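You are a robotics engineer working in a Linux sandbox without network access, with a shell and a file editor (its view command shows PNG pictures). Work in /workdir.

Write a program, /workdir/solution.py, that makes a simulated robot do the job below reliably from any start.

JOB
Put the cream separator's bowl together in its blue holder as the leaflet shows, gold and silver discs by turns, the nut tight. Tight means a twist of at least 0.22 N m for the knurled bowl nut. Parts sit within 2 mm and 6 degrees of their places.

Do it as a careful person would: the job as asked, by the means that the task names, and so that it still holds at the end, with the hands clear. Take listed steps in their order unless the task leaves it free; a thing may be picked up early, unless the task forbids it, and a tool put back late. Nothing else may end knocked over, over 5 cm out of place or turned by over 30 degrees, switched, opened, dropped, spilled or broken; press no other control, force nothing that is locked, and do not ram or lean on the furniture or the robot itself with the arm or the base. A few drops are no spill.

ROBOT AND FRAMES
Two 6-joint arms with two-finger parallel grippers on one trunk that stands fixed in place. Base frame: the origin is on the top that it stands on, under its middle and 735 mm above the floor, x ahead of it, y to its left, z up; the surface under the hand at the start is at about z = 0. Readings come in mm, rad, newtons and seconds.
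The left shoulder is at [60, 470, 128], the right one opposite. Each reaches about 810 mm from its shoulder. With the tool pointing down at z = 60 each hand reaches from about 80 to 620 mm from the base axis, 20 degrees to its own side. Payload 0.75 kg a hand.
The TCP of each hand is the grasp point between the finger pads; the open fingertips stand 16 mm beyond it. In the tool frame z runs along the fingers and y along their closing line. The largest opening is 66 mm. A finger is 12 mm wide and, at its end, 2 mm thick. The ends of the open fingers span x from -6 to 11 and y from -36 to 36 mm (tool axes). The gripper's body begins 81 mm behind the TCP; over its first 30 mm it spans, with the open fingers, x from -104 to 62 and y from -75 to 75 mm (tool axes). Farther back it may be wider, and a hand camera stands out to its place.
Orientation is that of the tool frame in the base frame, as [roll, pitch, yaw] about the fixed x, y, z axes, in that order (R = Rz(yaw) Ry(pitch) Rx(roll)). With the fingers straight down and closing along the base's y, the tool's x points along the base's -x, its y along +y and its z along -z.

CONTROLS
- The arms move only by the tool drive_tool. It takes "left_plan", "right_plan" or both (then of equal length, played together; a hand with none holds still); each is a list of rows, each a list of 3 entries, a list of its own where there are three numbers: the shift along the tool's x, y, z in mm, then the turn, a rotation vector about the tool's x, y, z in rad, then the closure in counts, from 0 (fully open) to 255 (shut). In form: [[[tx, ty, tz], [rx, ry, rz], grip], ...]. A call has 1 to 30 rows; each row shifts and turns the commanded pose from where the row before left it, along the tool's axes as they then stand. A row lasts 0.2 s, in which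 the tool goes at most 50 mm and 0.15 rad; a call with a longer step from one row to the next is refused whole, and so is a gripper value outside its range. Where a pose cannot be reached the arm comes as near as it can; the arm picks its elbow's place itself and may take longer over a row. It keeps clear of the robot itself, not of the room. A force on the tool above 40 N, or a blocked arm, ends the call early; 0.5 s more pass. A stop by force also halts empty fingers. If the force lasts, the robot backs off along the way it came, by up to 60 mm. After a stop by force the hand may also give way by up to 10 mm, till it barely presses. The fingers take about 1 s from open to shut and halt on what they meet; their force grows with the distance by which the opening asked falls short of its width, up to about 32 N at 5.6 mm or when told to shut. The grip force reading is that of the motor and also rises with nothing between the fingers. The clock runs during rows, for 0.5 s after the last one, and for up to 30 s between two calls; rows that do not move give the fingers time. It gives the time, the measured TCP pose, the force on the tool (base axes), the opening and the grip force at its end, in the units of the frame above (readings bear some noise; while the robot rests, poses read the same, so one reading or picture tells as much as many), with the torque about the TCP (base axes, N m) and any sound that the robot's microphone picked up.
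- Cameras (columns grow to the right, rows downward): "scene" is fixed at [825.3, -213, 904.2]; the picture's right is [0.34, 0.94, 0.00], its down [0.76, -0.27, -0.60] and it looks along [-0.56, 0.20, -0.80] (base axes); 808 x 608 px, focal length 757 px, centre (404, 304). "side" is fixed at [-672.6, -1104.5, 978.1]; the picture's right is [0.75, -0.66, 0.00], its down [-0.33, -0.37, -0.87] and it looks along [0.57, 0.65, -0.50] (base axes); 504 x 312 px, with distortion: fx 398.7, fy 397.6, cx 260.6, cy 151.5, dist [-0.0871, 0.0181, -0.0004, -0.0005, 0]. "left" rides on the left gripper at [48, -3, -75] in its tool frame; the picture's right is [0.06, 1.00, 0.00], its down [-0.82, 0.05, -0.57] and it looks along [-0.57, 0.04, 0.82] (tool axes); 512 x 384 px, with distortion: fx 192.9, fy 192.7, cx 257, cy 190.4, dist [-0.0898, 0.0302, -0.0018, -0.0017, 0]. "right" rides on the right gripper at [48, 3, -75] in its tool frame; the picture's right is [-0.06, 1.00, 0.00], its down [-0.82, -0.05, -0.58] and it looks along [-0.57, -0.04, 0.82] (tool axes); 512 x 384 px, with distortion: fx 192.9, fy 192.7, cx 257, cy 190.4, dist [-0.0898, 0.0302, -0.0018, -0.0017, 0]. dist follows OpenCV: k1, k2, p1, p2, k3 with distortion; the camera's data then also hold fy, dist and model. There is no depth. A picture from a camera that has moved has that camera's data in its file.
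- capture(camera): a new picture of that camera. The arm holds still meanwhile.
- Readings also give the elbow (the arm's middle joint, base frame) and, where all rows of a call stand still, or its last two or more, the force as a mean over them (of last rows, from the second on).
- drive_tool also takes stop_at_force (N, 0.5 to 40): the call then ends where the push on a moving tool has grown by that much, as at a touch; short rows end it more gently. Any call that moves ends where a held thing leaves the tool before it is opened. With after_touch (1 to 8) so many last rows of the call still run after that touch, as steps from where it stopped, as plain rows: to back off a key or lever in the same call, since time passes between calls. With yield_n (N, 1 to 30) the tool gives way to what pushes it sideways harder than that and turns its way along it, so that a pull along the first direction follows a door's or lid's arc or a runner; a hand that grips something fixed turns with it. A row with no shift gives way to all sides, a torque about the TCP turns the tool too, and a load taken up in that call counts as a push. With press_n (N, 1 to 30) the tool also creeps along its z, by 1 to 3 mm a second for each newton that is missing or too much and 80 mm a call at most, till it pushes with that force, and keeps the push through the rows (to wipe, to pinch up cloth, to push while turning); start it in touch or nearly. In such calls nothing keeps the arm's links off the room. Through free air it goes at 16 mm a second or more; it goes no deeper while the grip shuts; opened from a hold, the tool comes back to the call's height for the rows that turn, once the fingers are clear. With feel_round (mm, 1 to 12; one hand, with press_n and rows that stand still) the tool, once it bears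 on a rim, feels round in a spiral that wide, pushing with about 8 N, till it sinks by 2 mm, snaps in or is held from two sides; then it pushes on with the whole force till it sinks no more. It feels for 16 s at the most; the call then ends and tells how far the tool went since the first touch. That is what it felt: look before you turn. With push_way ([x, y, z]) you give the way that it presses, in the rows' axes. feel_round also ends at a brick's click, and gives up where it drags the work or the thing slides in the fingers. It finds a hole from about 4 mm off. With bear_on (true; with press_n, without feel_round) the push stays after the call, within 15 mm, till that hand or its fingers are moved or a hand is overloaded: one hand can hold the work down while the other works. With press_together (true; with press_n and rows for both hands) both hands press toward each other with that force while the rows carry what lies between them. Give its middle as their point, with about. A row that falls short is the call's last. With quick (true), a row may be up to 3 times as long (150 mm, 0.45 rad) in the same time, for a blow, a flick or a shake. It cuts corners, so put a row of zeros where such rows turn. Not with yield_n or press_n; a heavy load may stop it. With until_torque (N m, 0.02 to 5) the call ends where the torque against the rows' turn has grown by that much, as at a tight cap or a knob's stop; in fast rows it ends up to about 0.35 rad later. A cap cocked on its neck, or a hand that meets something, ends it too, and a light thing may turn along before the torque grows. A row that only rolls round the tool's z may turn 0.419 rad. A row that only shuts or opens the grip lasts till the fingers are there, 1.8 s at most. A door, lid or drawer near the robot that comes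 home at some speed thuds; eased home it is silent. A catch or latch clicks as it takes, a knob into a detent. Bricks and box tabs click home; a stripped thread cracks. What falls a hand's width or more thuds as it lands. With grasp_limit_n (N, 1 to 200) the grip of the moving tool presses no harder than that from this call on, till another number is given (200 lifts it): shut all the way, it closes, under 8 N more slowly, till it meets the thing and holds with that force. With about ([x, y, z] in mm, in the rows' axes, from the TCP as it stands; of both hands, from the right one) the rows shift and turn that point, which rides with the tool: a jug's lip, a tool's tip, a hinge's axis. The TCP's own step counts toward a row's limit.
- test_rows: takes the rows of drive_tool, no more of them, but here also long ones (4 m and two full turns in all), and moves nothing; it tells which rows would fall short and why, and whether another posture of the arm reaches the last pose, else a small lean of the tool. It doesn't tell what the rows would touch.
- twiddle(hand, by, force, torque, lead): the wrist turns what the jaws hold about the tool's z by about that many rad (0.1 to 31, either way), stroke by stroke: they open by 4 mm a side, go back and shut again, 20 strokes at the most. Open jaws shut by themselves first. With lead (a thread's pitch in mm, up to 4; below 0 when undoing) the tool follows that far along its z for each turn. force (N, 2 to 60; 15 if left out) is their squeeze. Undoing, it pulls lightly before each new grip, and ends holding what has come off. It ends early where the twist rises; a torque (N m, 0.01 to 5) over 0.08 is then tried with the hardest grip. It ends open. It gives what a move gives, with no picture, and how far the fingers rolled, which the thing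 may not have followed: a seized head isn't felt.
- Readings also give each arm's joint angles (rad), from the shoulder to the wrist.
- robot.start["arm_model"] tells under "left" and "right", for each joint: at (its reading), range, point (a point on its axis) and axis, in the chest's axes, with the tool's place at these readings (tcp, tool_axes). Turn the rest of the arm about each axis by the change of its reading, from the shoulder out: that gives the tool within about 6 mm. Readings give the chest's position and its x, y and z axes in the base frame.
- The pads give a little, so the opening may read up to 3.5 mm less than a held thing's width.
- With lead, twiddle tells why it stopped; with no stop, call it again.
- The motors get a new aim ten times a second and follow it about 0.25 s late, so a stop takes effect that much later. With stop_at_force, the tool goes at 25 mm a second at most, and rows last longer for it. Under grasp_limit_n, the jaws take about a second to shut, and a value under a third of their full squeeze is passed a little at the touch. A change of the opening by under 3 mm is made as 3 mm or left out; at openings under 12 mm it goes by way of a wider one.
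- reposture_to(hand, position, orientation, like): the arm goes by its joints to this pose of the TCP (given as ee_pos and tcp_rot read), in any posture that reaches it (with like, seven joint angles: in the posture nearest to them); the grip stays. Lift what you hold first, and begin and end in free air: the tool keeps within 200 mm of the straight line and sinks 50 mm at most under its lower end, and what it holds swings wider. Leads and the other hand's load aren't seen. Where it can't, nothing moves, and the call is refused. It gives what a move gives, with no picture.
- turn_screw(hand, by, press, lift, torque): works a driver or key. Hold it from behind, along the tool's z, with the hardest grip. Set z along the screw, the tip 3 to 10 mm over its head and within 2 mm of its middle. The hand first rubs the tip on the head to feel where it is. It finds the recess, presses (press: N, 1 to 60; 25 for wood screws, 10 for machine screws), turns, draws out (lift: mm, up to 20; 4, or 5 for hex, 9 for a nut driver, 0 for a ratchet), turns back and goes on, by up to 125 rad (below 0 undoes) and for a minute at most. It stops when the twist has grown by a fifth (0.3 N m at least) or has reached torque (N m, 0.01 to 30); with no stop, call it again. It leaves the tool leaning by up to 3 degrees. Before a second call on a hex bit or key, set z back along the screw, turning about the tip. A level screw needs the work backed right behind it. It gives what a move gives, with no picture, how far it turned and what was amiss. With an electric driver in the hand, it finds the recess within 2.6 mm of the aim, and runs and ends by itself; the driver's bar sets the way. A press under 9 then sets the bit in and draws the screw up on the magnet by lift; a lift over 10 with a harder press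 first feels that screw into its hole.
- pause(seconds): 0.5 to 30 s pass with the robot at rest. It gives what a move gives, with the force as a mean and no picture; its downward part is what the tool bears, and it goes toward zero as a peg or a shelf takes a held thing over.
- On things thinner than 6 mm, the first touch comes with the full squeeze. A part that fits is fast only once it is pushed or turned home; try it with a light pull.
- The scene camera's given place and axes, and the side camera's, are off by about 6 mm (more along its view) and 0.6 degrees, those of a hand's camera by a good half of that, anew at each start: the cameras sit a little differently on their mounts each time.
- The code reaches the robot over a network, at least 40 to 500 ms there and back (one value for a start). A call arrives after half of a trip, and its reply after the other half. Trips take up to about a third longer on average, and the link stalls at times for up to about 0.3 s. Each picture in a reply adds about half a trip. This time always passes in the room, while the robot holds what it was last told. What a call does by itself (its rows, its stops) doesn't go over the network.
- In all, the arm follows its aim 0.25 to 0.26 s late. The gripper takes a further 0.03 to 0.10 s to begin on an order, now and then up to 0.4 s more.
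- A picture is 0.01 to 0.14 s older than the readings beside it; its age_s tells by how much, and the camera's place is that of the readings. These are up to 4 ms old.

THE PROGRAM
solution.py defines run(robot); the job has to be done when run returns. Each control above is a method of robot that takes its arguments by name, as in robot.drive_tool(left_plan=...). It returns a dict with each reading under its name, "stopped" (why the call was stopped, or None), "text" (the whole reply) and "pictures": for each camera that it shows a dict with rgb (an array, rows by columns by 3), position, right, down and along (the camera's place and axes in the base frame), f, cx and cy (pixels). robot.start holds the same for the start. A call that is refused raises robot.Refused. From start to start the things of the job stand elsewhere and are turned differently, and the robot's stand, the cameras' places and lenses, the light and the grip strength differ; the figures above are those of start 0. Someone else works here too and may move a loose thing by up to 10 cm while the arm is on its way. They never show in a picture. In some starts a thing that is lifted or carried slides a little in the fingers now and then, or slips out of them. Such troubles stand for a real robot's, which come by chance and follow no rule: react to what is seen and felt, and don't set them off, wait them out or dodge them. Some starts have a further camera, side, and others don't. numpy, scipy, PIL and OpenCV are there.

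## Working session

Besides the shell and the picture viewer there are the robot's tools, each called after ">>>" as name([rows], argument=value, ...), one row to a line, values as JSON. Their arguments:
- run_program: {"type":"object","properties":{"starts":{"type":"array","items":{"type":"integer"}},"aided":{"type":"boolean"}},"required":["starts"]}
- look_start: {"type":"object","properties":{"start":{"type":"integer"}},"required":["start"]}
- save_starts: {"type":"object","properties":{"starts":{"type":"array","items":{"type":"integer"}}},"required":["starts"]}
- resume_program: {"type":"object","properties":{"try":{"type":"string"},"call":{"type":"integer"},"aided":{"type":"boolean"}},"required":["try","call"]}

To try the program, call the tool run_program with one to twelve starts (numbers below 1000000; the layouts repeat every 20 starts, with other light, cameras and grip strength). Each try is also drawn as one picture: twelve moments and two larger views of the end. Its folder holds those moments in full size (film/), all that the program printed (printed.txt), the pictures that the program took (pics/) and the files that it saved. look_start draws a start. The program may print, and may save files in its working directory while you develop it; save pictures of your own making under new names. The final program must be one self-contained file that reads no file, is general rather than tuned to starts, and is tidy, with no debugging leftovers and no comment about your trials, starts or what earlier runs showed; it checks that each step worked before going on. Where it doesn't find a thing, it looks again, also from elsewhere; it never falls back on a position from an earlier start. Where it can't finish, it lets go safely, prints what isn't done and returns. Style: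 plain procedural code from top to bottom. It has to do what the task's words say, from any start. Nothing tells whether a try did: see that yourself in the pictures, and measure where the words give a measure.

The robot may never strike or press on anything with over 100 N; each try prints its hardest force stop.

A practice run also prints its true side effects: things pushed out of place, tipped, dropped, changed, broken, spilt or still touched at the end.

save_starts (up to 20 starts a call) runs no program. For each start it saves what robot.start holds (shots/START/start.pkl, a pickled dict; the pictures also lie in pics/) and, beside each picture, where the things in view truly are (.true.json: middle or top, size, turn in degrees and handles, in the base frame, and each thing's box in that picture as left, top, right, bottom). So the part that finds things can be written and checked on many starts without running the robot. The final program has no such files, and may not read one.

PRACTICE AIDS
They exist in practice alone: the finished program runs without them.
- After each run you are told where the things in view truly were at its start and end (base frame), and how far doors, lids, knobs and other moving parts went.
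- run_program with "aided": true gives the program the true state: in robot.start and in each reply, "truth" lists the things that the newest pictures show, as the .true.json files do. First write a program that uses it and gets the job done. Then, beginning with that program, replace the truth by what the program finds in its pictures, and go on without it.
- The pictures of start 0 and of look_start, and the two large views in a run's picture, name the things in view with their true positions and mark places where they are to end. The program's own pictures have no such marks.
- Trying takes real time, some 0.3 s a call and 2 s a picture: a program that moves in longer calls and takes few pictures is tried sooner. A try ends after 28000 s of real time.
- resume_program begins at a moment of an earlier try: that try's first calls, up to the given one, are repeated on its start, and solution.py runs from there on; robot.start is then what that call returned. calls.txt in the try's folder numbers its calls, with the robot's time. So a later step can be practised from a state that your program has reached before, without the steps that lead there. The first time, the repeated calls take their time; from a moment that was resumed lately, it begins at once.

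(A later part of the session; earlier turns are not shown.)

```bash
cd /workdir; ls; ls dev dev/parts; wc -l dev/parts/*; cat dev/parts/a_head.py
```

```text
dev
pics
runs
shots
solution.py
start0
dev:
__pycache__
an1.py
build.sh
cal1.pkl
cal1.py
cal2.pkl
cal2.py
core.py
fing.py
fing2.py
kin1.py
lib.py
m0.png
m1.png
mont.py
parts
pf.py
pf2.py
pv.py
t1.pkl
t1.py
t2.py
v.png
vis.py
w.png
wrap.py

dev/parts:
a_head.py
b_vision.py
c_motion.py
d_look.py
e_find.py
f_handle.py
  246 dev/parts/a_head.py
  299 dev/parts/b_vision.py
  171 dev/parts/c_motion.py
   92 dev/parts/d_look.py
  143 dev/parts/e_find.py
  208 dev/parts/f_handle.py
 1159 total
"""Puts a cream separator's bowl together in its blue holder.

Lengths are in mm. The working frame has its origin on the table top under the holder's socket and
its axes along the parts board. Each arm is calibrated against that board through its hand camera,
and each part is measured in that camera before it is gripped, in the hand, and on its seat.
"""
import cv2
import numpy as np
from scipy.spatial.transform import Rotation

inv = np.linalg.inv
norm = np.linalg.norm
UP = np.array([0.0, 0.0, 1.0])
TOOL_DOWN = np.diag([-1.0, 1.0, -1.0])

# Half sections of the round parts, as (radius, height) from the underside round to the bore.
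PROFILES = {
    "spindle": [(0, 11), (32.9, 11), (32.9, 19.1), (24.6, 19.1), (24.6, 23.4), (22.5, 25.1), (5.8, 25.1),
                (5.8, 107.5), (5, 109.2), (0, 109.2)],
    "ring": [(25, 0.7), (30, 0.7), (30, 4.7), (25, 4.7)],
    "distributor": [(6.1, 0), (24.2, 0), (24.2, 3.8), (14, 13.2), (10, 13.2), (10, 58.6), (9.1, 60.4), (6.1, 60.4)],
    "disc": [(10.3, 9), (25, 0), (25, 1.6), (15.1, 12.1), (10.3, 12.1)],
    "top disc": [(10.2, 9), (25, 0), (25, 1.9), (14.9, 12), (14.9, 26.1), (10.2, 26.1)],
    "hood": [(6.1, 0), (30.5, 0), (30.5, 48.8), (20.1, 58.5), (20.1, 74.7), (6.1, 74.7)],
    "nut": [(5.8, 0), (10, 0), (10, 4), (16.4, 4), (16.4, 17.2), (5.8, 17.2)],
}
# The corners of a profile whose circles show as clear edges, and those by which a part is sought.
CREASES = {"spindle": (1, 2, 3, 4, 8), "ring": (1, 2, 3), "distributor": (2, 4, 6, 7), "disc": (2, 3, 4),
           "top disc": (2, 3, 4, 5), "hood": (1, 2, 3, 4, 5), "nut": (3, 4, 5)}
MARKS = {"ring": [(2, 3)], "top disc": [(2, 4, 5)], "spindle": [(2, 4)], "hood": [(4, 5)], "disc": [(2, 3, 4)],
         "distributor": [(2,), (6, 7)], "nut": [(4, 5)]}
FACES = {"ring": (2, 3), "top disc": (2, 3), "spindle": (2, 3), "hood": (4, 5), "disc": (2, 3),
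         "distributor": (2, 3), "nut": (4, 5)}
NAMES = {("ring", "red"): "ring", ("top disc", "blue"): "top disc", ("spindle", "silver"): "spindle",
         ("hood", "silver"): "hood", ("disc", "gold"): "gold disc", ("disc", "silver"): "silver disc",
         ("distributor", "silver"): "distributor", ("nut", "gold"): "nut", ("nut", "silver"): "nut"}
STANDING_HEIGHTS = {"ring": (19.0,), "top disc": (26.0, 9.0), "disc": (26.0, 9.0)}

# How a part is held: the height on it, its width there, the place on the pads (tool x and z), the squeeze.
GRIPS = {"spindle": (72, 12, 3.5, 6, 30), "ring": (2.7, 60, 3.5, 12.5, 4), "distributor": (48, 20, 3.5, 6, 20),
         "disc": (1, 50, 3.5, 12.5, 15), "top disc": (21, 30, 3.5, 11, 20), "hood": (68, 40, 3.5, 10, 25),
         "nut": (11.5, 33, 0.0, 9, 20)}
# The leaflet's steps: the part, and the height of its seat over the spindle's foot.
STEPS = [("spindle", 0.0), ("ring", 19.0), ("distributor", 25.0)]
STEPS += [(("gold disc", "silver disc")[k % 2], 28.0 + 3.0 * k) for k in range(8)]
STEPS += [("top disc", 52.0), ("hood", 24.0), ("nut", 98.5)]
# Heights over the spindle's foot: where a part first comes near something, and where it meets its fit.
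ENTRIES = {"spindle": (11, 11), "ring": (25, 25), "distributor": (109, 109), "disc": (100, 76.5),
           "top disc": (100, 76.5), "hood": (70, 40), "nut": (109, 109)}
FOOT_HALF, FOOT_HEIGHT = 12.0, 11.0

# The parts board, the holder on it, and the slope behind it where the leaflet stands.
BOARD_TOP, SOCKET_TOP = 9.0, 39.0
BOARD_MIDDLE, BOARD_HALF = np.array([10.0, 0.0]), np.array([150.0, 440.0])
HOLDER_OUTLINES = [(55, 70, 23.5), (52, 67, 27.2), (26.5, 26.5, 39.2), (14.4, 14.4, 39.2)]
HOLDER_BLOCKS = HOLDER_OUTLINES[:3]
LEAFLET_FOOT, LEAFLET_SLOPE, LEAFLET_HALF = 190.0, 0.36, 300.0

# Corners of a shut finger in the tool frame: both ends of its tip, its inner edge, its outer edge.
FINGER = np.array([[8.4, 0.5, 16.9], [-1.2, 0.0, 15.6], [-20.1, 5.3, -35.1], [16.1, 19.5, -23.8]])
FINGER_OUTLINE = np.array([[8.4, 0.5, 16.9], [15, 17, -19], [15, 90, -19], [-30, 90, -60], [-30, 8, -62],
                           [-1.2, 0.0, 15.6]])
# Boxes round a shut finger and round the gripper's body, each by two opposite corners.
FINGER_BOXES = np.array([[[-6, 0, 6], [11, 5, 16.5]], [[-10, 0, -8], [13, 12, 6]], [[-18, 0, -26], [17, 22, -8]],
                         [[-30, 0, -81], [25, 42, -26]]])
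BODY_BOXES = np.array([[[-104, -75, -111], [62, 75, -81]], [[-115, -80, -200], [70, 80, -111]],
                       [[35, -20, -81], [62, 20, -65]]])
FULL_OPENING = 66.0

JOINTS = [0, 1, 3, 4, 5, 6]
# How far each joint trails its aim, and the least turn that is worth asking of it.
JOINT_PLAY = np.array([4, 10, 7, 1.5, 2, 4]) / 1000
JOINT_STILL = np.array([0.3, 0.3, 0.4, 0.8, 0.8, 3]) / 1000
TRAVEL_HEIGHT = 150.0
# What is unknown about an arm: its joints' zeros, its stand's place and its camera's place.
ARM_SPREAD = np.array([0.025, 0.012, 0.015, 0.045, 0.04, 0.045, 20, 20, 4, 0.005, 0.005, 0.04,
                       2.5, 2.5, 4.5, 0.006, 0.006, 0.006])
SIGHT_SPREAD = np.array([0.2, 0.2, 0.2, 0.001, 0.001, 0.001])


class Trouble(Exception):
    """A step that cannot be done."""


# ---------------------------------------------------------------- poses

def turn(vector):
    return cv2.Rodrigues(np.asarray(vector, float))[0]


def turn_of(matrix):
    return Rotation.from_matrix(matrix).as_rotvec()


def pose(place, axes=np.eye(3)):
    result = np.eye(4)
    result[:3, :3], result[:3, 3] = axes, place
    return result


def squared(axes):
    u, _, vt = np.linalg.svd(np.asarray(axes, float))
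    return u @ vt


def twist(six):
    return pose(six[:3], turn(six[3:]))


def twist_of(frame):
    return np.r_[frame[:3, 3], turn_of(frame[:3, :3])]


def carry(frame, points):
    return points @ frame[:3, :3].T + frame[:3, 3]


def lean_of(frame):
    return np.arccos(np.clip(frame[2, 2], -1, 1))


def turn_between(a, b):
    axis = np.cross(a, b)
    return turn(axis / max(norm(axis), 1e-9) * np.arctan2(norm(axis), a @ b))


def hand_axes(heading, tilt):
    """Fingers down and leaning by tilt toward the heading, the camera on the other side."""
    return turn(heading * UP) @ turn([0, -tilt, 0]) @ TOOL_DOWN


def heading_of(hand):
    return np.arctan2(-hand[0, 1], hand[1, 1])


def raised(frame, height):
    return pose(height * UP) @ frame


def wrapped(angle, period=2 * np.pi):
    return (angle + period / 2) % period - period / 2


def slopes(function, at, step=1e-3):
    base = function(at)
    return base, np.stack([(function(at + step * e) - base) / step for e in np.eye(len(at))], -1)


# ---------------------------------------------------------------- the arms' geometry

def given_camera(pic):
    return pose(pic["position"], squared(np.array([pic["right"], pic["down"], pic["along"]]).T))


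def given_tool(reply, name):
    return pose(reply[name + "_ee_pos"], Rotation.from_euler("xyz", reply[name + "_tcp_rot"]).as_matrix())


def make_arm(start, name):
    model = start["arm_model"][name]
    chest = np.array([0, 0, start["chest position"][2]])
    axes = np.array(model["axis"])[JOINTS]
    mount = inv(given_tool(start, name)) @ given_camera(start["pictures"][name])
    arm = {"name": name, "at": np.array(model["at"])[JOINTS], "range": np.array(model["range"])[JOINTS],
           "axis": axes / norm(axes, axis=1)[:, None], "point": np.array(model["point"])[JOINTS] + chest,
           "home": pose(model["tcp"] + chest, squared(np.array(model["tool_axes"]).T)),
           "mount": mount, "mount_errors": [], "lens": mount, "stand": np.eye(4), "shift": np.eye(4),
           "errors": np.zeros(len(ARM_SPREAD)), "doubt": np.eye(len(ARM_SPREAD)), "sights": [],
           "q": np.array(model["at"])[JOINTS], "lag": np.zeros(6), "play": JOINT_PLAY.copy(),
           "grip": 0, "held": None}
    take_readings(arm, start)
    return arm


def forward(arm, q):
    """The tool's pose as the robot reckons it, and how it changes with each joint."""
    frame, axes, points = np.eye(4), [], []
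    for axis, point, angle in zip(arm["axis"], arm["point"], q - arm["at"]):
        axes.append(frame[:3, :3] @ axis)
        points.append(carry(frame, point))
        swing = turn(axis * angle)
        frame = frame @ pose(point - swing @ point, swing)
    frame = frame @ arm["home"]
    return frame, np.vstack([np.cross(axes, frame[:3, 3] - np.array(points)).T, np.array(axes).T])


def inverse(arm, goal, q):
    weights = np.array([1, 1, 1, 200, 200, 200.0])
    for _ in range(40):
        frame, jacobian = forward(arm, q)
        miss = weights * np.r_[goal[:3, 3] - frame[:3, 3], turn_of(goal[:3, :3] @ frame[:3, :3].T)]
        if norm(miss) < 0.005:
            return q
        jacobian = jacobian * weights[:, None]
        step = np.linalg.solve(jacobian.T @ jacobian + np.eye(6), jacobian.T @ miss)
        q = q + step * min(1, 0.4 / np.abs(step).max())
    return None


def take_readings(arm, reply):
    arm["read"] = given_tool(reply, arm["name"])
    arm["width"] = reply[arm["name"] + "_width"]
    bias = twist(np.mean(arm["mount_errors"], axis=0)) if arm["mount_errors"] else np.eye(4)
    angles = np.array(reply[arm["name"] + "_joint angles"])[JOINTS]
    refined = inverse(arm, arm["read"] @ bias, angles)
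    arm["q"] = angles if refined is None else refined


def camera_at(arm, q, errors):
    e = errors * ARM_SPREAD
    return twist(e[6:12]) @ arm["stand"] @ forward(arm, q + e[:6])[0] @ arm["mount"] @ twist(e[12:])


def hand_at(arm):
    """Where the hand truly is."""
    return arm["shift"] @ camera_at(arm, arm["q"], arm["errors"]) @ inv(arm["lens"])


def joints_for(arm, hand, q):
    """The joint readings at which the hand truly has this pose, or None if it is out of reach."""
    e = arm["errors"] * ARM_SPREAD
    camera = inv(arm["shift"] @ twist(e[6:12]) @ arm["stand"]) @ hand @ arm["lens"]
    q = inverse(arm, camera @ inv(arm["mount"] @ twist(e[12:])), q + e[:6])
    if q is None:
        return None
    q = q - e[:6]
    inside = np.all(q > arm["range"][:, 0] + 0.05) and np.all(q < arm["range"][:, 1] - 0.05)
    return q if inside and q[2] > 0.42 else None


def shoulder_of(arm):
    return carry(twist((arm["errors"] * ARM_SPREAD)[6:12]) @ arm["stand"], arm["point"][1])


def heading_to(arm, place):
    way = place[:2] - shoulder_of(arm)[:2]
    return np.arctan2(way[1], way[0])


def posture_for(arm, hand):
    """Like joints_for, from a plain posture that points at the pose."""
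    heading = heading_to(arm, hand[:3, 3])
    roll = wrapped(heading_of(hand) - heading)
    sign = arm["axis"][0, 2]
    return joints_for(arm, hand, np.array([sign * heading, 0.3, 1.2, 0.0, 1.5, -sign * roll]))
```

```bash
cd /workdir; cat dev/parts/b_vision.py
```

```text
# ---------------------------------------------------------------- edges of the models

def line(a, b, spacing):
    a, b = np.asarray(a, float), np.asarray(b, float)
    count = max(1, round(norm(b - a) / spacing))
    along = (np.arange(count)[:, None] + 0.5) / count
    return np.hstack([a + along * (b - a), np.tile((b - a) / norm(b - a), (count, 1))])


def circle(radius, height):
    count = int(np.clip(3 * radius, 24, 64))
    cos, sin = np.cos(np.arange(count) * 2 * np.pi / count), np.sin(np.arange(count) * 2 * np.pi / count)
    return np.c_[radius * cos, radius * sin, np.full(count, height), -sin, cos, np.zeros(count)]


def rectangle(half_x, half_y, height, spacing):
    corners = [(half_x, half_y, height), (-half_x, half_y, height), (-half_x, -half_y, height),
               (half_x, -half_y, height)]
    return np.vstack([line(corners[k - 1], corners[k], spacing) for k in range(4)])


def carry_edges(frame, edges):
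    """Edges are rows of a point and the direction of the edge there."""
    return np.hstack([carry(frame, edges[:, :3]), edges[:, 3:] @ frame[:3, :3].T])


def block_hides(block, points, eye):
    corner = np.array(block) - 0.05
    way = eye - points + 1e-9
    low, high = (corner * [-1, -1, 0] - points) / way, (corner - points) / way
    enter, leave = np.minimum(low, high).max(1), np.maximum(low, high).min(1)
    return (leave > enter) & (leave > 0) & (enter < 1)


def part_hides(kind, frame, points, eye):
    profile = PROFILES[kind]
    points, eye = carry(inv(frame), points), carry(inv(frame), eye)
    length = norm(eye - points, axis=1)
    way = (eye - points) / length[:, None]
    hidden = np.zeros(len(points), bool)
    for (r0, z0), (r1, z1) in zip(profile, profile[1:] + profile[:1]):
        if z0 == z1:
            t = (z0 - points[:, 2]) / (way[:, 2] + 1e-12)
            radius = norm(points[:, :2] + t[:, None] * way[:, :2], axis=1)
            hidden |= (t > 0.3) & (t < length) & (radius > min(r0, r1)) & (radius < max(r0, r1))
        elif r0 or r1:
            slope = (r1 - r0) / (z1 - z0)
            radius, widening = r0 + slope * (points[:, 2] - z0), slope * way[:, 2]
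            a = (way[:, :2] ** 2).sum(1) - widening ** 2 + 1e-12
            b = (points[:, :2] * way[:, :2]).sum(1) - radius * widening
            square = b * b - a * ((points[:, :2] ** 2).sum(1) - radius ** 2)
            for sign in (-1, 1):
                t = (sign * np.sqrt(np.maximum(square, 0)) - b) / a
                z = points[:, 2] + t * way[:, 2]
                hidden |= (square > 0) & (t > 0.3) & (t < length) & (z > min(z0, z1)) & (z < max(z0, z1))
    return hidden


def part_edges(kind, frame, eye):
    """The circles and outlines of a part that an eye sees, in the part's own frame."""
    profile = PROFILES[kind]
    edges = [circle(*profile[k]) for k in CREASES[kind]]
    x, y, z = carry(inv(frame), eye)
    for (r0, z0), (r1, z1) in zip(profile, profile[1:]):
        cos = (r0 + (r1 - r0) * (z - z0) / (z1 - z0)) / max(np.hypot(x, y), 1e-6) if z1 - z0 > 4 else 1
        if abs(cos) < 1:
            for angle in np.arctan2(y, x) + np.arccos(cos) * np.array([-1, 1]):
                out = np.array([np.cos(angle), np.sin(angle), 0])
                edges.append(line(r0 * out + z0 * UP, r1 * out + z1 * UP, 2.5))
    edges = np.vstack(edges)
    return edges[~part_hides(kind, np.eye(4), edges[:, :3], np.array([x, y, z]))]


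def unhidden(edges, frame, eye, things):
    """Leaves out the edges that lie behind the holder or behind one of the things."""
    points = carry(frame, edges[:, :3])
    hidden = np.zeros(len(points), bool)
    for block in HOLDER_BLOCKS:
        hidden |= block_hides(block, points, eye)
    rays = (points - eye) / norm(points - eye, axis=1)[:, None]
    for kind, place in things:
        radius, height = np.max(PROFILES[kind], axis=0)
        near = norm(np.cross(carry(place, height / 2 * UP) - eye, rays), axis=1) < np.hypot(radius, height / 2)
        if near.any():
            hidden[near] |= part_hides(kind, place, points[near], eye)
    return edges[~hidden]


def board_edges(eye, things):
    edges = [rectangle(*outline, 3.0) for outline in HOLDER_OUTLINES]
    edges.append(rectangle(*BOARD_HALF, BOARD_TOP, 8.0) + np.r_[BOARD_MIDDLE, 0, 0, 0, 0])
    return unhidden(np.vstack(edges), np.eye(4), eye, things)


def finger_points(points, width, side):
    return (points + [0, width / 2, 0]) * [1, side, 1]


def finger_edges(width):
    edges = []
    for side in (-1, 1):
        a, b, c, d = finger_points(FINGER, width, side)
        edges += [line(0.85 * a + 0.15 * b, 0.15 * a + 0.85 * b, 0.9), line(0.97 * b + 0.03 * c, c, 2.0),
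                  line(0.94 * a + 0.06 * d, d, 1.8)]
    return np.vstack(edges)


# ---------------------------------------------------------------- fitting models to pictures

def project(pic, points):
    depth = np.maximum(points[..., 2], 1.0)
    x, y = np.clip(points[..., 0] / depth, -4, 4), np.clip(points[..., 1] / depth, -4, 4)
    k1, k2, p1, p2, k3 = pic.get("dist", np.zeros(5))
    r2 = x * x + y * y
    scale = 1 + r2 * (k1 + r2 * (k2 + r2 * k3))
    return np.stack([pic["f"] * (x * scale + 2 * p1 * x * y + p2 * (r2 + 2 * x * x)) + pic["cx"],
                     pic.get("fy", pic["f"]) * (y * scale + p1 * (r2 + 2 * y * y) + 2 * p2 * x * y) + pic["cy"]], -1)


def on_plane(pic, pixels, height):
    """Where the rays through these pixels meet a level plane."""
    lens = np.array([[pic["f"], 0, pic["cx"]], [0, pic.get("fy", pic["f"]), pic["cy"]], [0, 0, 1]])
    flat = cv2.undistortPoints(np.array(pixels, float).reshape(-1, 1, 2), lens,
                               np.array(pic.get("dist", np.zeros(5)), float)).reshape(-1, 2)
    rays = np.c_[flat, np.ones(len(flat))] @ pic["pose"][:3, :3].T
    eye = pic["pose"][:3, 3]
    return eye + rays * ((height - eye[2]) / np.minimum(rays[:, 2:], -1e-3))


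def in_picture(pic, points, directions):
    """Pixels and edge normals of points in the camera's frame, and whether each can be seen."""
    pixels = project(pic, points)
    along = project(pic, points + 0.1 * directions) - pixels
    along /= norm(along, axis=-1, keepdims=True) + 1e-12
    rows, columns = pic["clear"].shape
    clear = pic["clear"][np.clip(pixels[..., 1] + 0.5, 0, rows - 1).astype(int),
                         np.clip(pixels[..., 0] + 0.5, 0, columns - 1).astype(int)]
    return pixels, np.stack([-along[..., 1], along[..., 0]], -1), clear & (points[..., 2] > 10)


def prepare(pic, frame, outlines=()):
    """A picture with its camera's pose, ready for fitting; outlines are pixels to be left out."""
    covered = np.zeros(pic["rgb"].shape[:2], np.uint8)
    for outline in outlines:
        cv2.fillPoly(covered, [np.clip(outline, -4000, 4000).round().astype(np.int32)], 1)
    covered[[0, -1]] = covered[:, [0, -1]] = 1
    tones = 0.5 * pic["rgb"].astype(np.float32) + 45 * np.log(pic["rgb"].astype(np.float32) + 30)
    return dict(pic, pose=frame, clear=cv2.dilate(covered, np.ones((7, 7), np.uint8)) == 0,
                tones=cv2.GaussianBlur(tones, (0, 0), 0.7), maps={})


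def sample(image, pixels):
    grid = pixels.reshape(len(pixels), -1, 2).astype(np.float32)
    values = cv2.remap(image, grid[..., 0], grid[..., 1], cv2.INTER_CUBIC, borderMode=cv2.BORDER_REPLICATE)
    return values.reshape(pixels.shape[:-1] + (3,))


def edge_maps(pic, blur):
    """How clearly each pixel lies on an edge, for each of eight directions of the normal."""
    if blur not in pic["maps"]:
        smooth = cv2.GaussianBlur(pic["tones"], (0, 0), 0.8)
        gx, gy = cv2.Sobel(smooth, cv2.CV_32F, 1, 0) / 8, cv2.Sobel(smooth, cv2.CV_32F, 0, 1) / 8
        slope = [norm(gx * np.cos(a) + gy * np.sin(a), axis=2) for a in np.arange(8) * np.pi / 8]
        maps = [np.clip((slope[k] - slope[k - 4]) / 7, -0.6, 1) for k in range(8)]
        pic["maps"][blur] = np.stack([cv2.GaussianBlur(m, (0, 0), blur) for m in maps])
    return pic["maps"][blur]


def shifted(frame, shifts):
    frames = np.tile(frame, (len(shifts), 1, 1))
    frames[:, :3, 3] += shifts
    return frames


def scan(pic, edges, frames, blur):
    """For each of these poses of the edges: their summed match with the picture, and how many are in view."""
    maps, edges = edge_maps(pic, blur), edges.astype(np.float32)
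    totals, counts = [], []
    for chunk in np.array_split((inv(pic["pose"]) @ frames).astype(np.float32), 1 + len(frames) * len(edges) // 100000):
        axes = chunk[:, :3, :3].transpose(0, 2, 1)
        pixels, normals, clear = in_picture(pic, edges[:, :3] @ axes + chunk[:, None, :3, 3], edges[:, 3:] @ axes)
        sector = np.round(np.arctan2(normals[..., 1], normals[..., 0]) * 8 / np.pi).astype(int) % 8
        cell = np.where(clear[..., None], pixels + 0.5, 0).astype(int)
        totals.append((maps[sector, cell[..., 1], cell[..., 0]] * clear).sum(1))
        counts.append(clear.sum(1))
    return np.concatenate(totals), np.concatenate(counts)


def nearest_edges(pic, pixels, normals, reach):
    """How far along each normal the picture has an edge, and how clear that edge is."""
    steps = np.arange(-reach - 1, reach + 1.01, 0.5)
    rays = pixels[:, None] + steps[:, None] * normals[:, None]
    tones = sum(sample(pic["tones"], rays + side * normals[:, None, ::-1] * [1, -1]) for side in (-1, 0, 1)) / 3
    slope, steps = norm(tones[:, 2:] - tones[:, :-2], axis=2), steps[1:-1]
    peak = (slope[:, 1:-1] >= slope[:, :-2]) & (slope[:, 1:-1] > slope[:, 2:])
    merit = peak * np.minimum(slope[:, 1:-1], 20) * np.exp(-(steps[1:-1] / reach) ** 2)
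    best, rows = merit.argmax(1) + 1, np.arange(len(pixels))
    before, top, after = slope[rows, best - 1], slope[rows, best], slope[rows, best + 1]
    offset = steps[best] + np.clip(0.25 * (before - after) / np.minimum(before - 2 * top + after, -1e-6), -0.5, 0.5)
    return offset, np.clip((top - 3) / 8, 0, 1) * peak.any(1)


def fit(pics, edges_seen, placed, start, reaches=(4, 3, 2, 2, 1.5, 1.5)):
    """Fits the pose placed(u) of a model to pictures; u is expected to be about 0 +- 1.

    Gives u, the information that the pictures hold about it, the share of the model's edges in view
    that were found, and their number.
    """
    u = np.array(start, float)
    for reach in reaches:
        frame, rows, offsets, trust = placed(u), [], [], []
        for pic in pics:
            edges = edges_seen(frame, pic["pose"][:3, 3])
            view = inv(pic["pose"])
            pixels, normals, clear = in_picture(pic, *np.hsplit(carry_edges(view @ frame, edges), 2))
            if clear.any():
                points, normals = edges[clear, :3], normals[clear]
                offset, clarity = nearest_edges(pic, pixels[clear], normals, reach)
                rows.append(slopes(lambda v: (project(pic, carry(view @ placed(v), points)) * normals).sum(1), u)[1])
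                offsets.append(offset)
                trust.append(clarity)
        if not rows:
            return u, np.zeros((len(u), len(u))), 0.0, 0
        rows, offsets, trust, step = np.vstack(rows), np.concatenate(offsets), np.concatenate(trust), 0 * u
        for _ in range(5):
            weights = trust / (1 + ((offsets - rows @ step) / (0.25 * reach)) ** 2) / (0.5 * reach) ** 2
            information = rows.T @ (weights[:, None] * rows)
            step = np.linalg.solve(information + np.eye(len(u)), rows.T @ (weights * offsets) - u)
        u = u + step
    return u, information, np.mean(trust * (np.abs(offsets - rows @ step) < 0.8)), len(offsets)


def grid(*axes):
    return np.stack(np.meshgrid(*axes, indexing="ij"), -1).reshape(-1, len(axes))


def span(half, step):
    count = int(half / step)
    return step * np.arange(-count, count + 1)


# ---------------------------------------------------------------- calibration

def locate_fingers(arm, pics):
    """Finds where the hand camera sits relative to the fingers, which it has in view."""
    pics = [prepare(pic, np.eye(4)) for pic in pics]
    edges, spread = finger_edges(arm["width"]), ARM_SPREAD[12:]
    shifts = grid(span(8, 1), span(8, 1), span(14, 2))
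    best = shifts[np.argmax(sum(scan(pic, edges, shifted(inv(arm["mount"]), -shifts), 1.0)[0] for pic in pics))]
    u, _, support, _ = fit(pics, lambda frame, eye: edges, lambda v: inv(arm["mount"] @ twist(v * spread)),
                           np.r_[best, 0, 0, 0] / spread)
    if support < 0.6:
        raise Trouble(f"the {arm['name']} fingers were not found in their camera")
    arm["lens"] = arm["mount"] @ twist(u * spread)


def calibrate(arm):
    """Fits the arm's errors to all the camera poses that were measured on the board."""
    errors = arm["errors"]
    for _ in range(3 if len(arm["sights"]) < 6 else 1):
        information, pull = np.eye(len(errors)), -errors
        for q, camera, root in arm["sights"]:
            miss, rows = slopes(lambda e: root @ twist_of(inv(camera) @ camera_at(arm, q, e)), errors)
            weight = 1 / (1 + miss @ miss / 30)
            information, pull = information + weight * rows.T @ rows, pull - weight * rows.T @ miss
        errors = errors + np.linalg.solve(information, pull)
    arm["errors"], arm["doubt"] = errors, inv(information)


def find_camera(arm, pic, things):
    """Measures the camera's pose on the board and the holder. Gives None if they do not show well."""
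    guess = pic["pose"]
    _, rows = slopes(lambda e: twist_of(inv(guess) @ camera_at(arm, arm["q"], e)), arm["errors"])
    root = np.linalg.cholesky(rows @ arm["doubt"] @ rows.T + np.diag(2 * SIGHT_SPREAD) ** 2)
    edges = board_edges(guess[:3, 3], things)

    def placed(u):
        return guess @ inv(twist(root @ u)) @ inv(guess)

    starts, reaches = [np.zeros(6)], (3, 2, 1.5, 1.5)
    if norm(root[:3]) + 200 * norm(root[3:]) > 4:
        steps = span(1.5 * norm(root[:3]) + 10, 3)
        shifts = grid(steps, steps, [0.0])
        tries = []
        for u in np.random.default_rng(0).normal(size=(24, 6)):
            totals, counts = scan(pic, edges[::4], shifted(placed(u), shifts), 2.0)
            scores = totals / (counts + 20)
            moved = pose(shifts[scores.argmax()]) @ placed(u)
            tries.append((scores.max(), np.linalg.solve(root, twist_of(inv(guess) @ inv(moved) @ guess))))
        starts = [u for _, u in sorted(tries, key=lambda t: -t[0])[:4]]
        reaches = (8, 6, 4, 3, 2, 2, 1.5, 1.5)
    u, information, support, count = max((fit([pic], lambda frame, eye: edges, placed, u, reaches) for u in starts),
                                         key=lambda result: result[2])
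    if support < 0.5 or count < 60:
        return None
    scatter = root @ inv(information / 4 + 1e-3 * np.eye(6)) @ root.T + np.diag(SIGHT_SPREAD) ** 2
    return guess @ twist(root @ u), np.linalg.cholesky(inv(scatter)).T, support, count
```

```bash
cd /workdir; cat dev/parts/c_motion.py dev/parts/d_look.py
```

```text
# ---------------------------------------------------------------- room for the hand

def skin(kind):
    corners = np.array(PROFILES[kind], float)
    rims = np.vstack([np.linspace(a, b, 2 + int(norm(b - a) / 8)) for a, b in zip(corners, corners[1:])])
    return np.vstack([circle(radius, height)[::2, :3] for radius, height in rims])


def things_in(cell, without=None):
    return [(part["kind"], part["frame"]) for part in cell["parts"] if part is not without]


def obstacles(cell, without=None):
    points = [rectangle(*block, 6.0)[:, :3] for block in HOLDER_BLOCKS]
    return np.vstack(points + [carry(frame, skin(kind)) for kind, frame in things_in(cell, without)])


def hand_boxes(width):
    fingers = [np.sort(finger_points(FINGER_BOXES, width, side), axis=1) for side in (-1, 1)]
    return np.vstack(fingers + [BODY_BOXES])


def hand_corners(hand, width):
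    return carry(hand, np.vstack([grid(*box.T) for box in hand_boxes(width)]))


def room_for(hand, width, points):
    """How far the hand at this pose is from the points and from the leaflet."""
    boxes, points = hand_boxes(width)[:, :, None], carry(inv(hand), points)
    gaps = np.maximum(np.maximum(boxes[:, 0] - points, points - boxes[:, 1]), 0)
    x, y, z = hand_corners(hand, width).T
    to_leaflet = np.maximum(LEAFLET_FOOT + LEAFLET_SLOPE * z - x, np.abs(y) - LEAFLET_HALF)
    return min(norm(gaps, axis=2).min(), to_leaflet.min())


# ---------------------------------------------------------------- moving

def play(cell, arm, rows, **options):
    """Runs rows. Gives False if they were cut short."""
    for first in range(0, len(rows), 30):
        reply = cell["robot"].drive_tool(**{arm["name"] + "_plan": rows[first:first + 30]}, **options)
        take_readings(arm, reply)
        if reply["stopped"]:
            arm["lag"] = np.zeros(6)
            return False
    return True


def drive(cell, arm, path, pace):
    """Moves through these joint angles, leading each joint by the play that its friction gives it."""
    lag, aims = arm["lag"], [arm["q"] + arm["lag"]]
    for before, after in zip([arm["q"]] + path, path):
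        lag = np.where(np.abs(after - before) > JOINT_STILL, np.sign(after - before) * arm["play"], lag)
        aims.append(after + lag)
    frames = [forward(arm, q)[0] for q in aims]
    steps = np.array([twist_of(inv(a) @ b) for a, b in zip(frames, frames[1:])])
    lengths = np.r_[0, np.cumsum(np.maximum(norm(steps[:, :3], axis=1) / pace, norm(steps[:, 3:], axis=1) / 0.13))]
    count = int(np.ceil(lengths[-1] + min(2, lengths[-1]) + 1e-6))
    shares = np.minimum(np.minimum(np.arange(count, 0, -1), np.arange(1, count + 1)), 3)
    marks = np.r_[0, np.cumsum(shares)] / shares.sum() * lengths[-1]
    frames = [forward(arm, q)[0] for q in np.array([np.interp(marks, lengths, q) for q in np.transpose(aims)]).T]
    steps = [twist_of(inv(a) @ b).tolist() for a, b in zip(frames, frames[1:])]
    rows = [[step[:3], step[3:], arm["grip"]] for step in steps + [[0.0] * 6]]
    if not play(cell, arm, rows):
        raise Trouble(f"the {arm['name']} hand was stopped")
    arm["lag"] = np.clip(aims[-1] - arm["q"], -arm["play"], arm["play"])


def ease(cell, arm, shift, pace=4.0):
    """Shifts the hand without turning it, which the arm does more smoothly. Learns the first joint's play."""
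    q, lag, play_now = arm["q"], arm["lag"], arm["play"][0]
    goal = joints_for(arm, pose(shift) @ hand_at(arm), q)
    if goal is None:
        raise Trouble(f"the {arm['name']} hand cannot reach its goal")
    swing = goal[0] - q[0]
    lead = np.sign(swing) * play_now - lag[0] if abs(swing) > JOINT_STILL[0] else 0.0
    step = carry(inv(forward(arm, q)[0]), forward(arm, goal + lead * np.eye(6)[0])[0][:3, 3])
    aim = inverse(arm, forward(arm, q + lag)[0] @ pose(step), q)
    count = 1 + int(norm(step) / pace)
    rows = [[(step / count).tolist(), [0, 0, 0], arm["grip"]]] * count + [[[0, 0, 0], [0, 0, 0], arm["grip"]]]
    if aim is None or not play(cell, arm, rows):
        raise Trouble(f"the {arm['name']} hand was stopped")
    if abs(lead) > play_now:
        short = (goal[0] - arm["q"][0]) * np.sign(swing)
        arm["play"][0] = np.clip(play_now + 0.4 * short, 0.002, 0.009)
    arm["lag"] = aim - arm["q"]
    arm["lag"][0] = np.clip(arm["lag"][0], -play_now, play_now)


def straight(arm, start, goal, q):
    """Joint angles along a straight line, the hand turning the way that its wrist allows."""
    rolls = [wrapped(heading_of(end) - heading_to(arm, end[:3, 3])) for end in (start, goal)]
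    first, last = [heading_to(arm, end[:3, 3]) + roll for end, roll in zip((start, goal), rolls)]
    lean = turn(-first * UP) @ start[:3, :3]
    change = turn_of(lean.T @ turn(-last * UP) @ goal[:3, :3])
    count = 1 + int(max(norm(goal[:3, 3] - start[:3, 3]) / 8, abs(last - first) / 0.05, norm(change) / 0.05))
    path = []
    for t in np.arange(1, count + 1) / count:
        axes = turn((first + t * (last - first)) * UP) @ lean @ turn(t * change)
        q = joints_for(arm, pose(start[:3, 3] + t * (goal[:3, 3] - start[:3, 3]), axes), q)
        if q is None:
            return None
        path.append(q)
    return path


def path_through(arm, frames):
    path = [arm["q"]]
    for start, goal in zip([hand_at(arm)] + frames, frames):
        piece = straight(arm, start, goal, path[-1])
        if piece is None:
            return None
        path += piece
    return path[1:]


def move(cell, arm, goal, pace=20.0):
    path = path_through(arm, [goal])
    if path is None:
        raise Trouble(f"the {arm['name']} hand cannot reach its goal")
    drive(cell, arm, path, pace)


def lowest_point(arm, hand):
    points = [hand_corners(hand, arm["width"])]
    if arm["held"]:
        points.append(carry(hand @ arm["held"]["in hand"], skin(arm["held"]["kind"])))
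    return np.vstack(points)[:, 2].min()


def within_reach(arm, hand):
    """The pose itself, or else the nearest one toward the shoulder that the arm reaches."""
    inward = turn(heading_to(arm, hand[:3, 3]) * UP) @ [-1.0, 0, 0]
    for back in range(0, 200, 10):
        if posture_for(arm, raised(pose(back * inward) @ hand, 4)) is not None:
            return pose(back * inward) @ hand
    return hand


def above(arm, hand):
    """The pose over this one from which the hand and its load pass over everything."""
    return within_reach(arm, raised(hand, max(0, TRAVEL_HEIGHT - lowest_point(arm, hand))))


def travel(cell, arm, goal):
    """Up, across and down to the goal."""
    corners = [above(arm, hand_at(arm)), above(arm, goal), goal]
    path = path_through(arm, corners)
    if path is None:
        path = path_through(arm, [corners[0], above(arm, rest_pose(arm))] + corners[1:])
    if path is None:
        raise Trouble(f"the {arm['name']} hand has no way to its goal")
    drive(cell, arm, path, 28.0 if arm["held"] else 45.0)


def rest_pose(arm):
    shoulder = shoulder_of(arm)
    place = np.array([shoulder[0] + 230, shoulder[1] - np.sign(shoulder[1]) * 60, 220])
    return pose(place, hand_axes(heading_to(arm, place), 0.0))


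def rest(cell, arm):
    if norm(hand_at(arm)[:3, 3] - rest_pose(arm)[:3, 3]) > 30:
        travel(cell, arm, rest_pose(arm))


def open_to(cell, arm, width, **options):
    arm["grip"] = int(np.clip(round(255 * (1 - width / FULL_OPENING)), 0, 255))
    play(cell, arm, [[[0, 0, 0], [0, 0, 0], arm["grip"]]] * 3, **options)


# ---------------------------------------------------------------- looking

def view_of(arm, shot):
    """A hand camera's picture, with the camera where the arm's calibration puts it."""
    tool = given_camera(shot) @ inv(arm["mount"])
    arm["mount_errors"].append(twist_of(inv(arm["read"]) @ tool))
    arm["q"] = inverse(arm, tool, arm["q"])
    outlines = [project(shot, carry(inv(arm["lens"]), finger_points(FINGER_OUTLINE, arm["width"], side)))
                for side in (-1, 1)]
    return prepare(shot, camera_at(arm, arm["q"], arm["errors"]), outlines)


def take_bearing(cell, arm, pic):
    """Corrects the picture's pose, and the arm's calibration, by the board and the holder in it."""
    if arm["held"]:
        arm["held"]["frame"] = pic["pose"] @ inv(arm["lens"]) @ arm["held"]["in hand"]
    found = find_camera(arm, pic, things_in(cell))
    arm["shift"] = np.eye(4)
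    if found:
        pic["pose"] = found[0]
        if not arm["held"] and len(arm["sights"]) < 24:
            arm["sights"].append((arm["q"], found[0], found[1]))
            calibrate(arm)
        arm["shift"] = pic["pose"] @ inv(camera_at(arm, arm["q"], arm["errors"]))
    return found is not None


def capture(cell, arm):
    return cell["robot"].capture(camera=arm["name"])["pictures"][arm["name"]]


def look(cell, arm):
    pic = view_of(arm, capture(cell, arm))
    take_bearing(cell, arm, pic)
    return dict(pic, q=arm["q"])


def blue_patches(shot):
    """The middles of blue patches that may be the holder, in the base frame, the largest first."""
    red, green, blue = np.moveaxis(cv2.GaussianBlur(shot["rgb"].astype(np.float32), (0, 0), 1.5) + 10, 2, 0)
    count, labels = cv2.connectedComponents(((blue > 1.3 * red) & (blue > 1.1 * green)).astype(np.uint8))
    patches = []
    for label in np.flatnonzero(np.bincount(labels.ravel(), minlength=count)[1:] > 300) + 1:
        points = on_plane(dict(shot, pose=given_camera(shot)), np.argwhere(labels == label)[:, ::-1], 25.0)
        middle, size, _ = cv2.minAreaRect(points[:, :2].astype(np.float32))
        if 50 < min(size) and max(size) < 220 and norm(middle) < 520:
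            patches.append((size[0] * size[1], middle))
    return [np.r_[middle, 0] for _, middle in sorted(patches, reverse=True)]


def find_holder(cell, arm):
    """Ties the arm to the working frame. Gives False if the holder is not in view."""
    shot = capture(cell, arm)
    for middle in blue_patches(shot):
        arm["stand"] = pose(-middle)
        if take_bearing(cell, arm, view_of(arm, shot)):
            return True
    arm["stand"] = np.eye(4)
    return False


def get_bearings(cell, arm):
    """Finds the fingers and the holder in the arm's camera."""
    locate_fingers(arm, [cell["robot"].start["pictures"][arm["name"]]])
    first, side = hand_at(arm), np.sign(arm["point"][1, 1])
    for back, roll in [(0, 0), (50, 0.5), (-40, 0.9), (20, -0.4)]:
        move(cell, arm, pose(first[:3, 3] - [back, 0, 0], hand_axes(-side * roll, 0.0)), 40.0)
        if find_holder(cell, arm):
            return
    raise Trouble(f"the holder was not found by the {arm['name']} camera")


def study_holder(cell, arm):
    """Looks at the holder from several sides, which calibrates the arm where it matters most."""
    heading, pics = heading_to(arm, np.zeros(3)), []
    for back, height, roll, tilt in [(60, 200, 0.0, 0.25), (50, 165, 0.7, 0.3), (110, 165, -0.1, 0.55),
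                                     (40, 165, -0.7, 0.3)]:
        place = turn(heading * UP) @ [-back, 0, height]
        travel(cell, arm, within_reach(arm, pose(place, hand_axes(heading + roll, tilt))))
        pics.append(look(cell, arm))
    return pics


def survey(cell, arm, places):
    """Pictures of the arm's side of the board from these places: x, distance from the middle, heading."""
    side, pics = np.sign(arm["point"][1, 1]), []
    for x, y, heading in places:
        travel(cell, arm, within_reach(arm, pose([x, side * y, 210], hand_axes(-side * heading, 0.0))))
        pics.append(look(cell, arm))
    return pics
```

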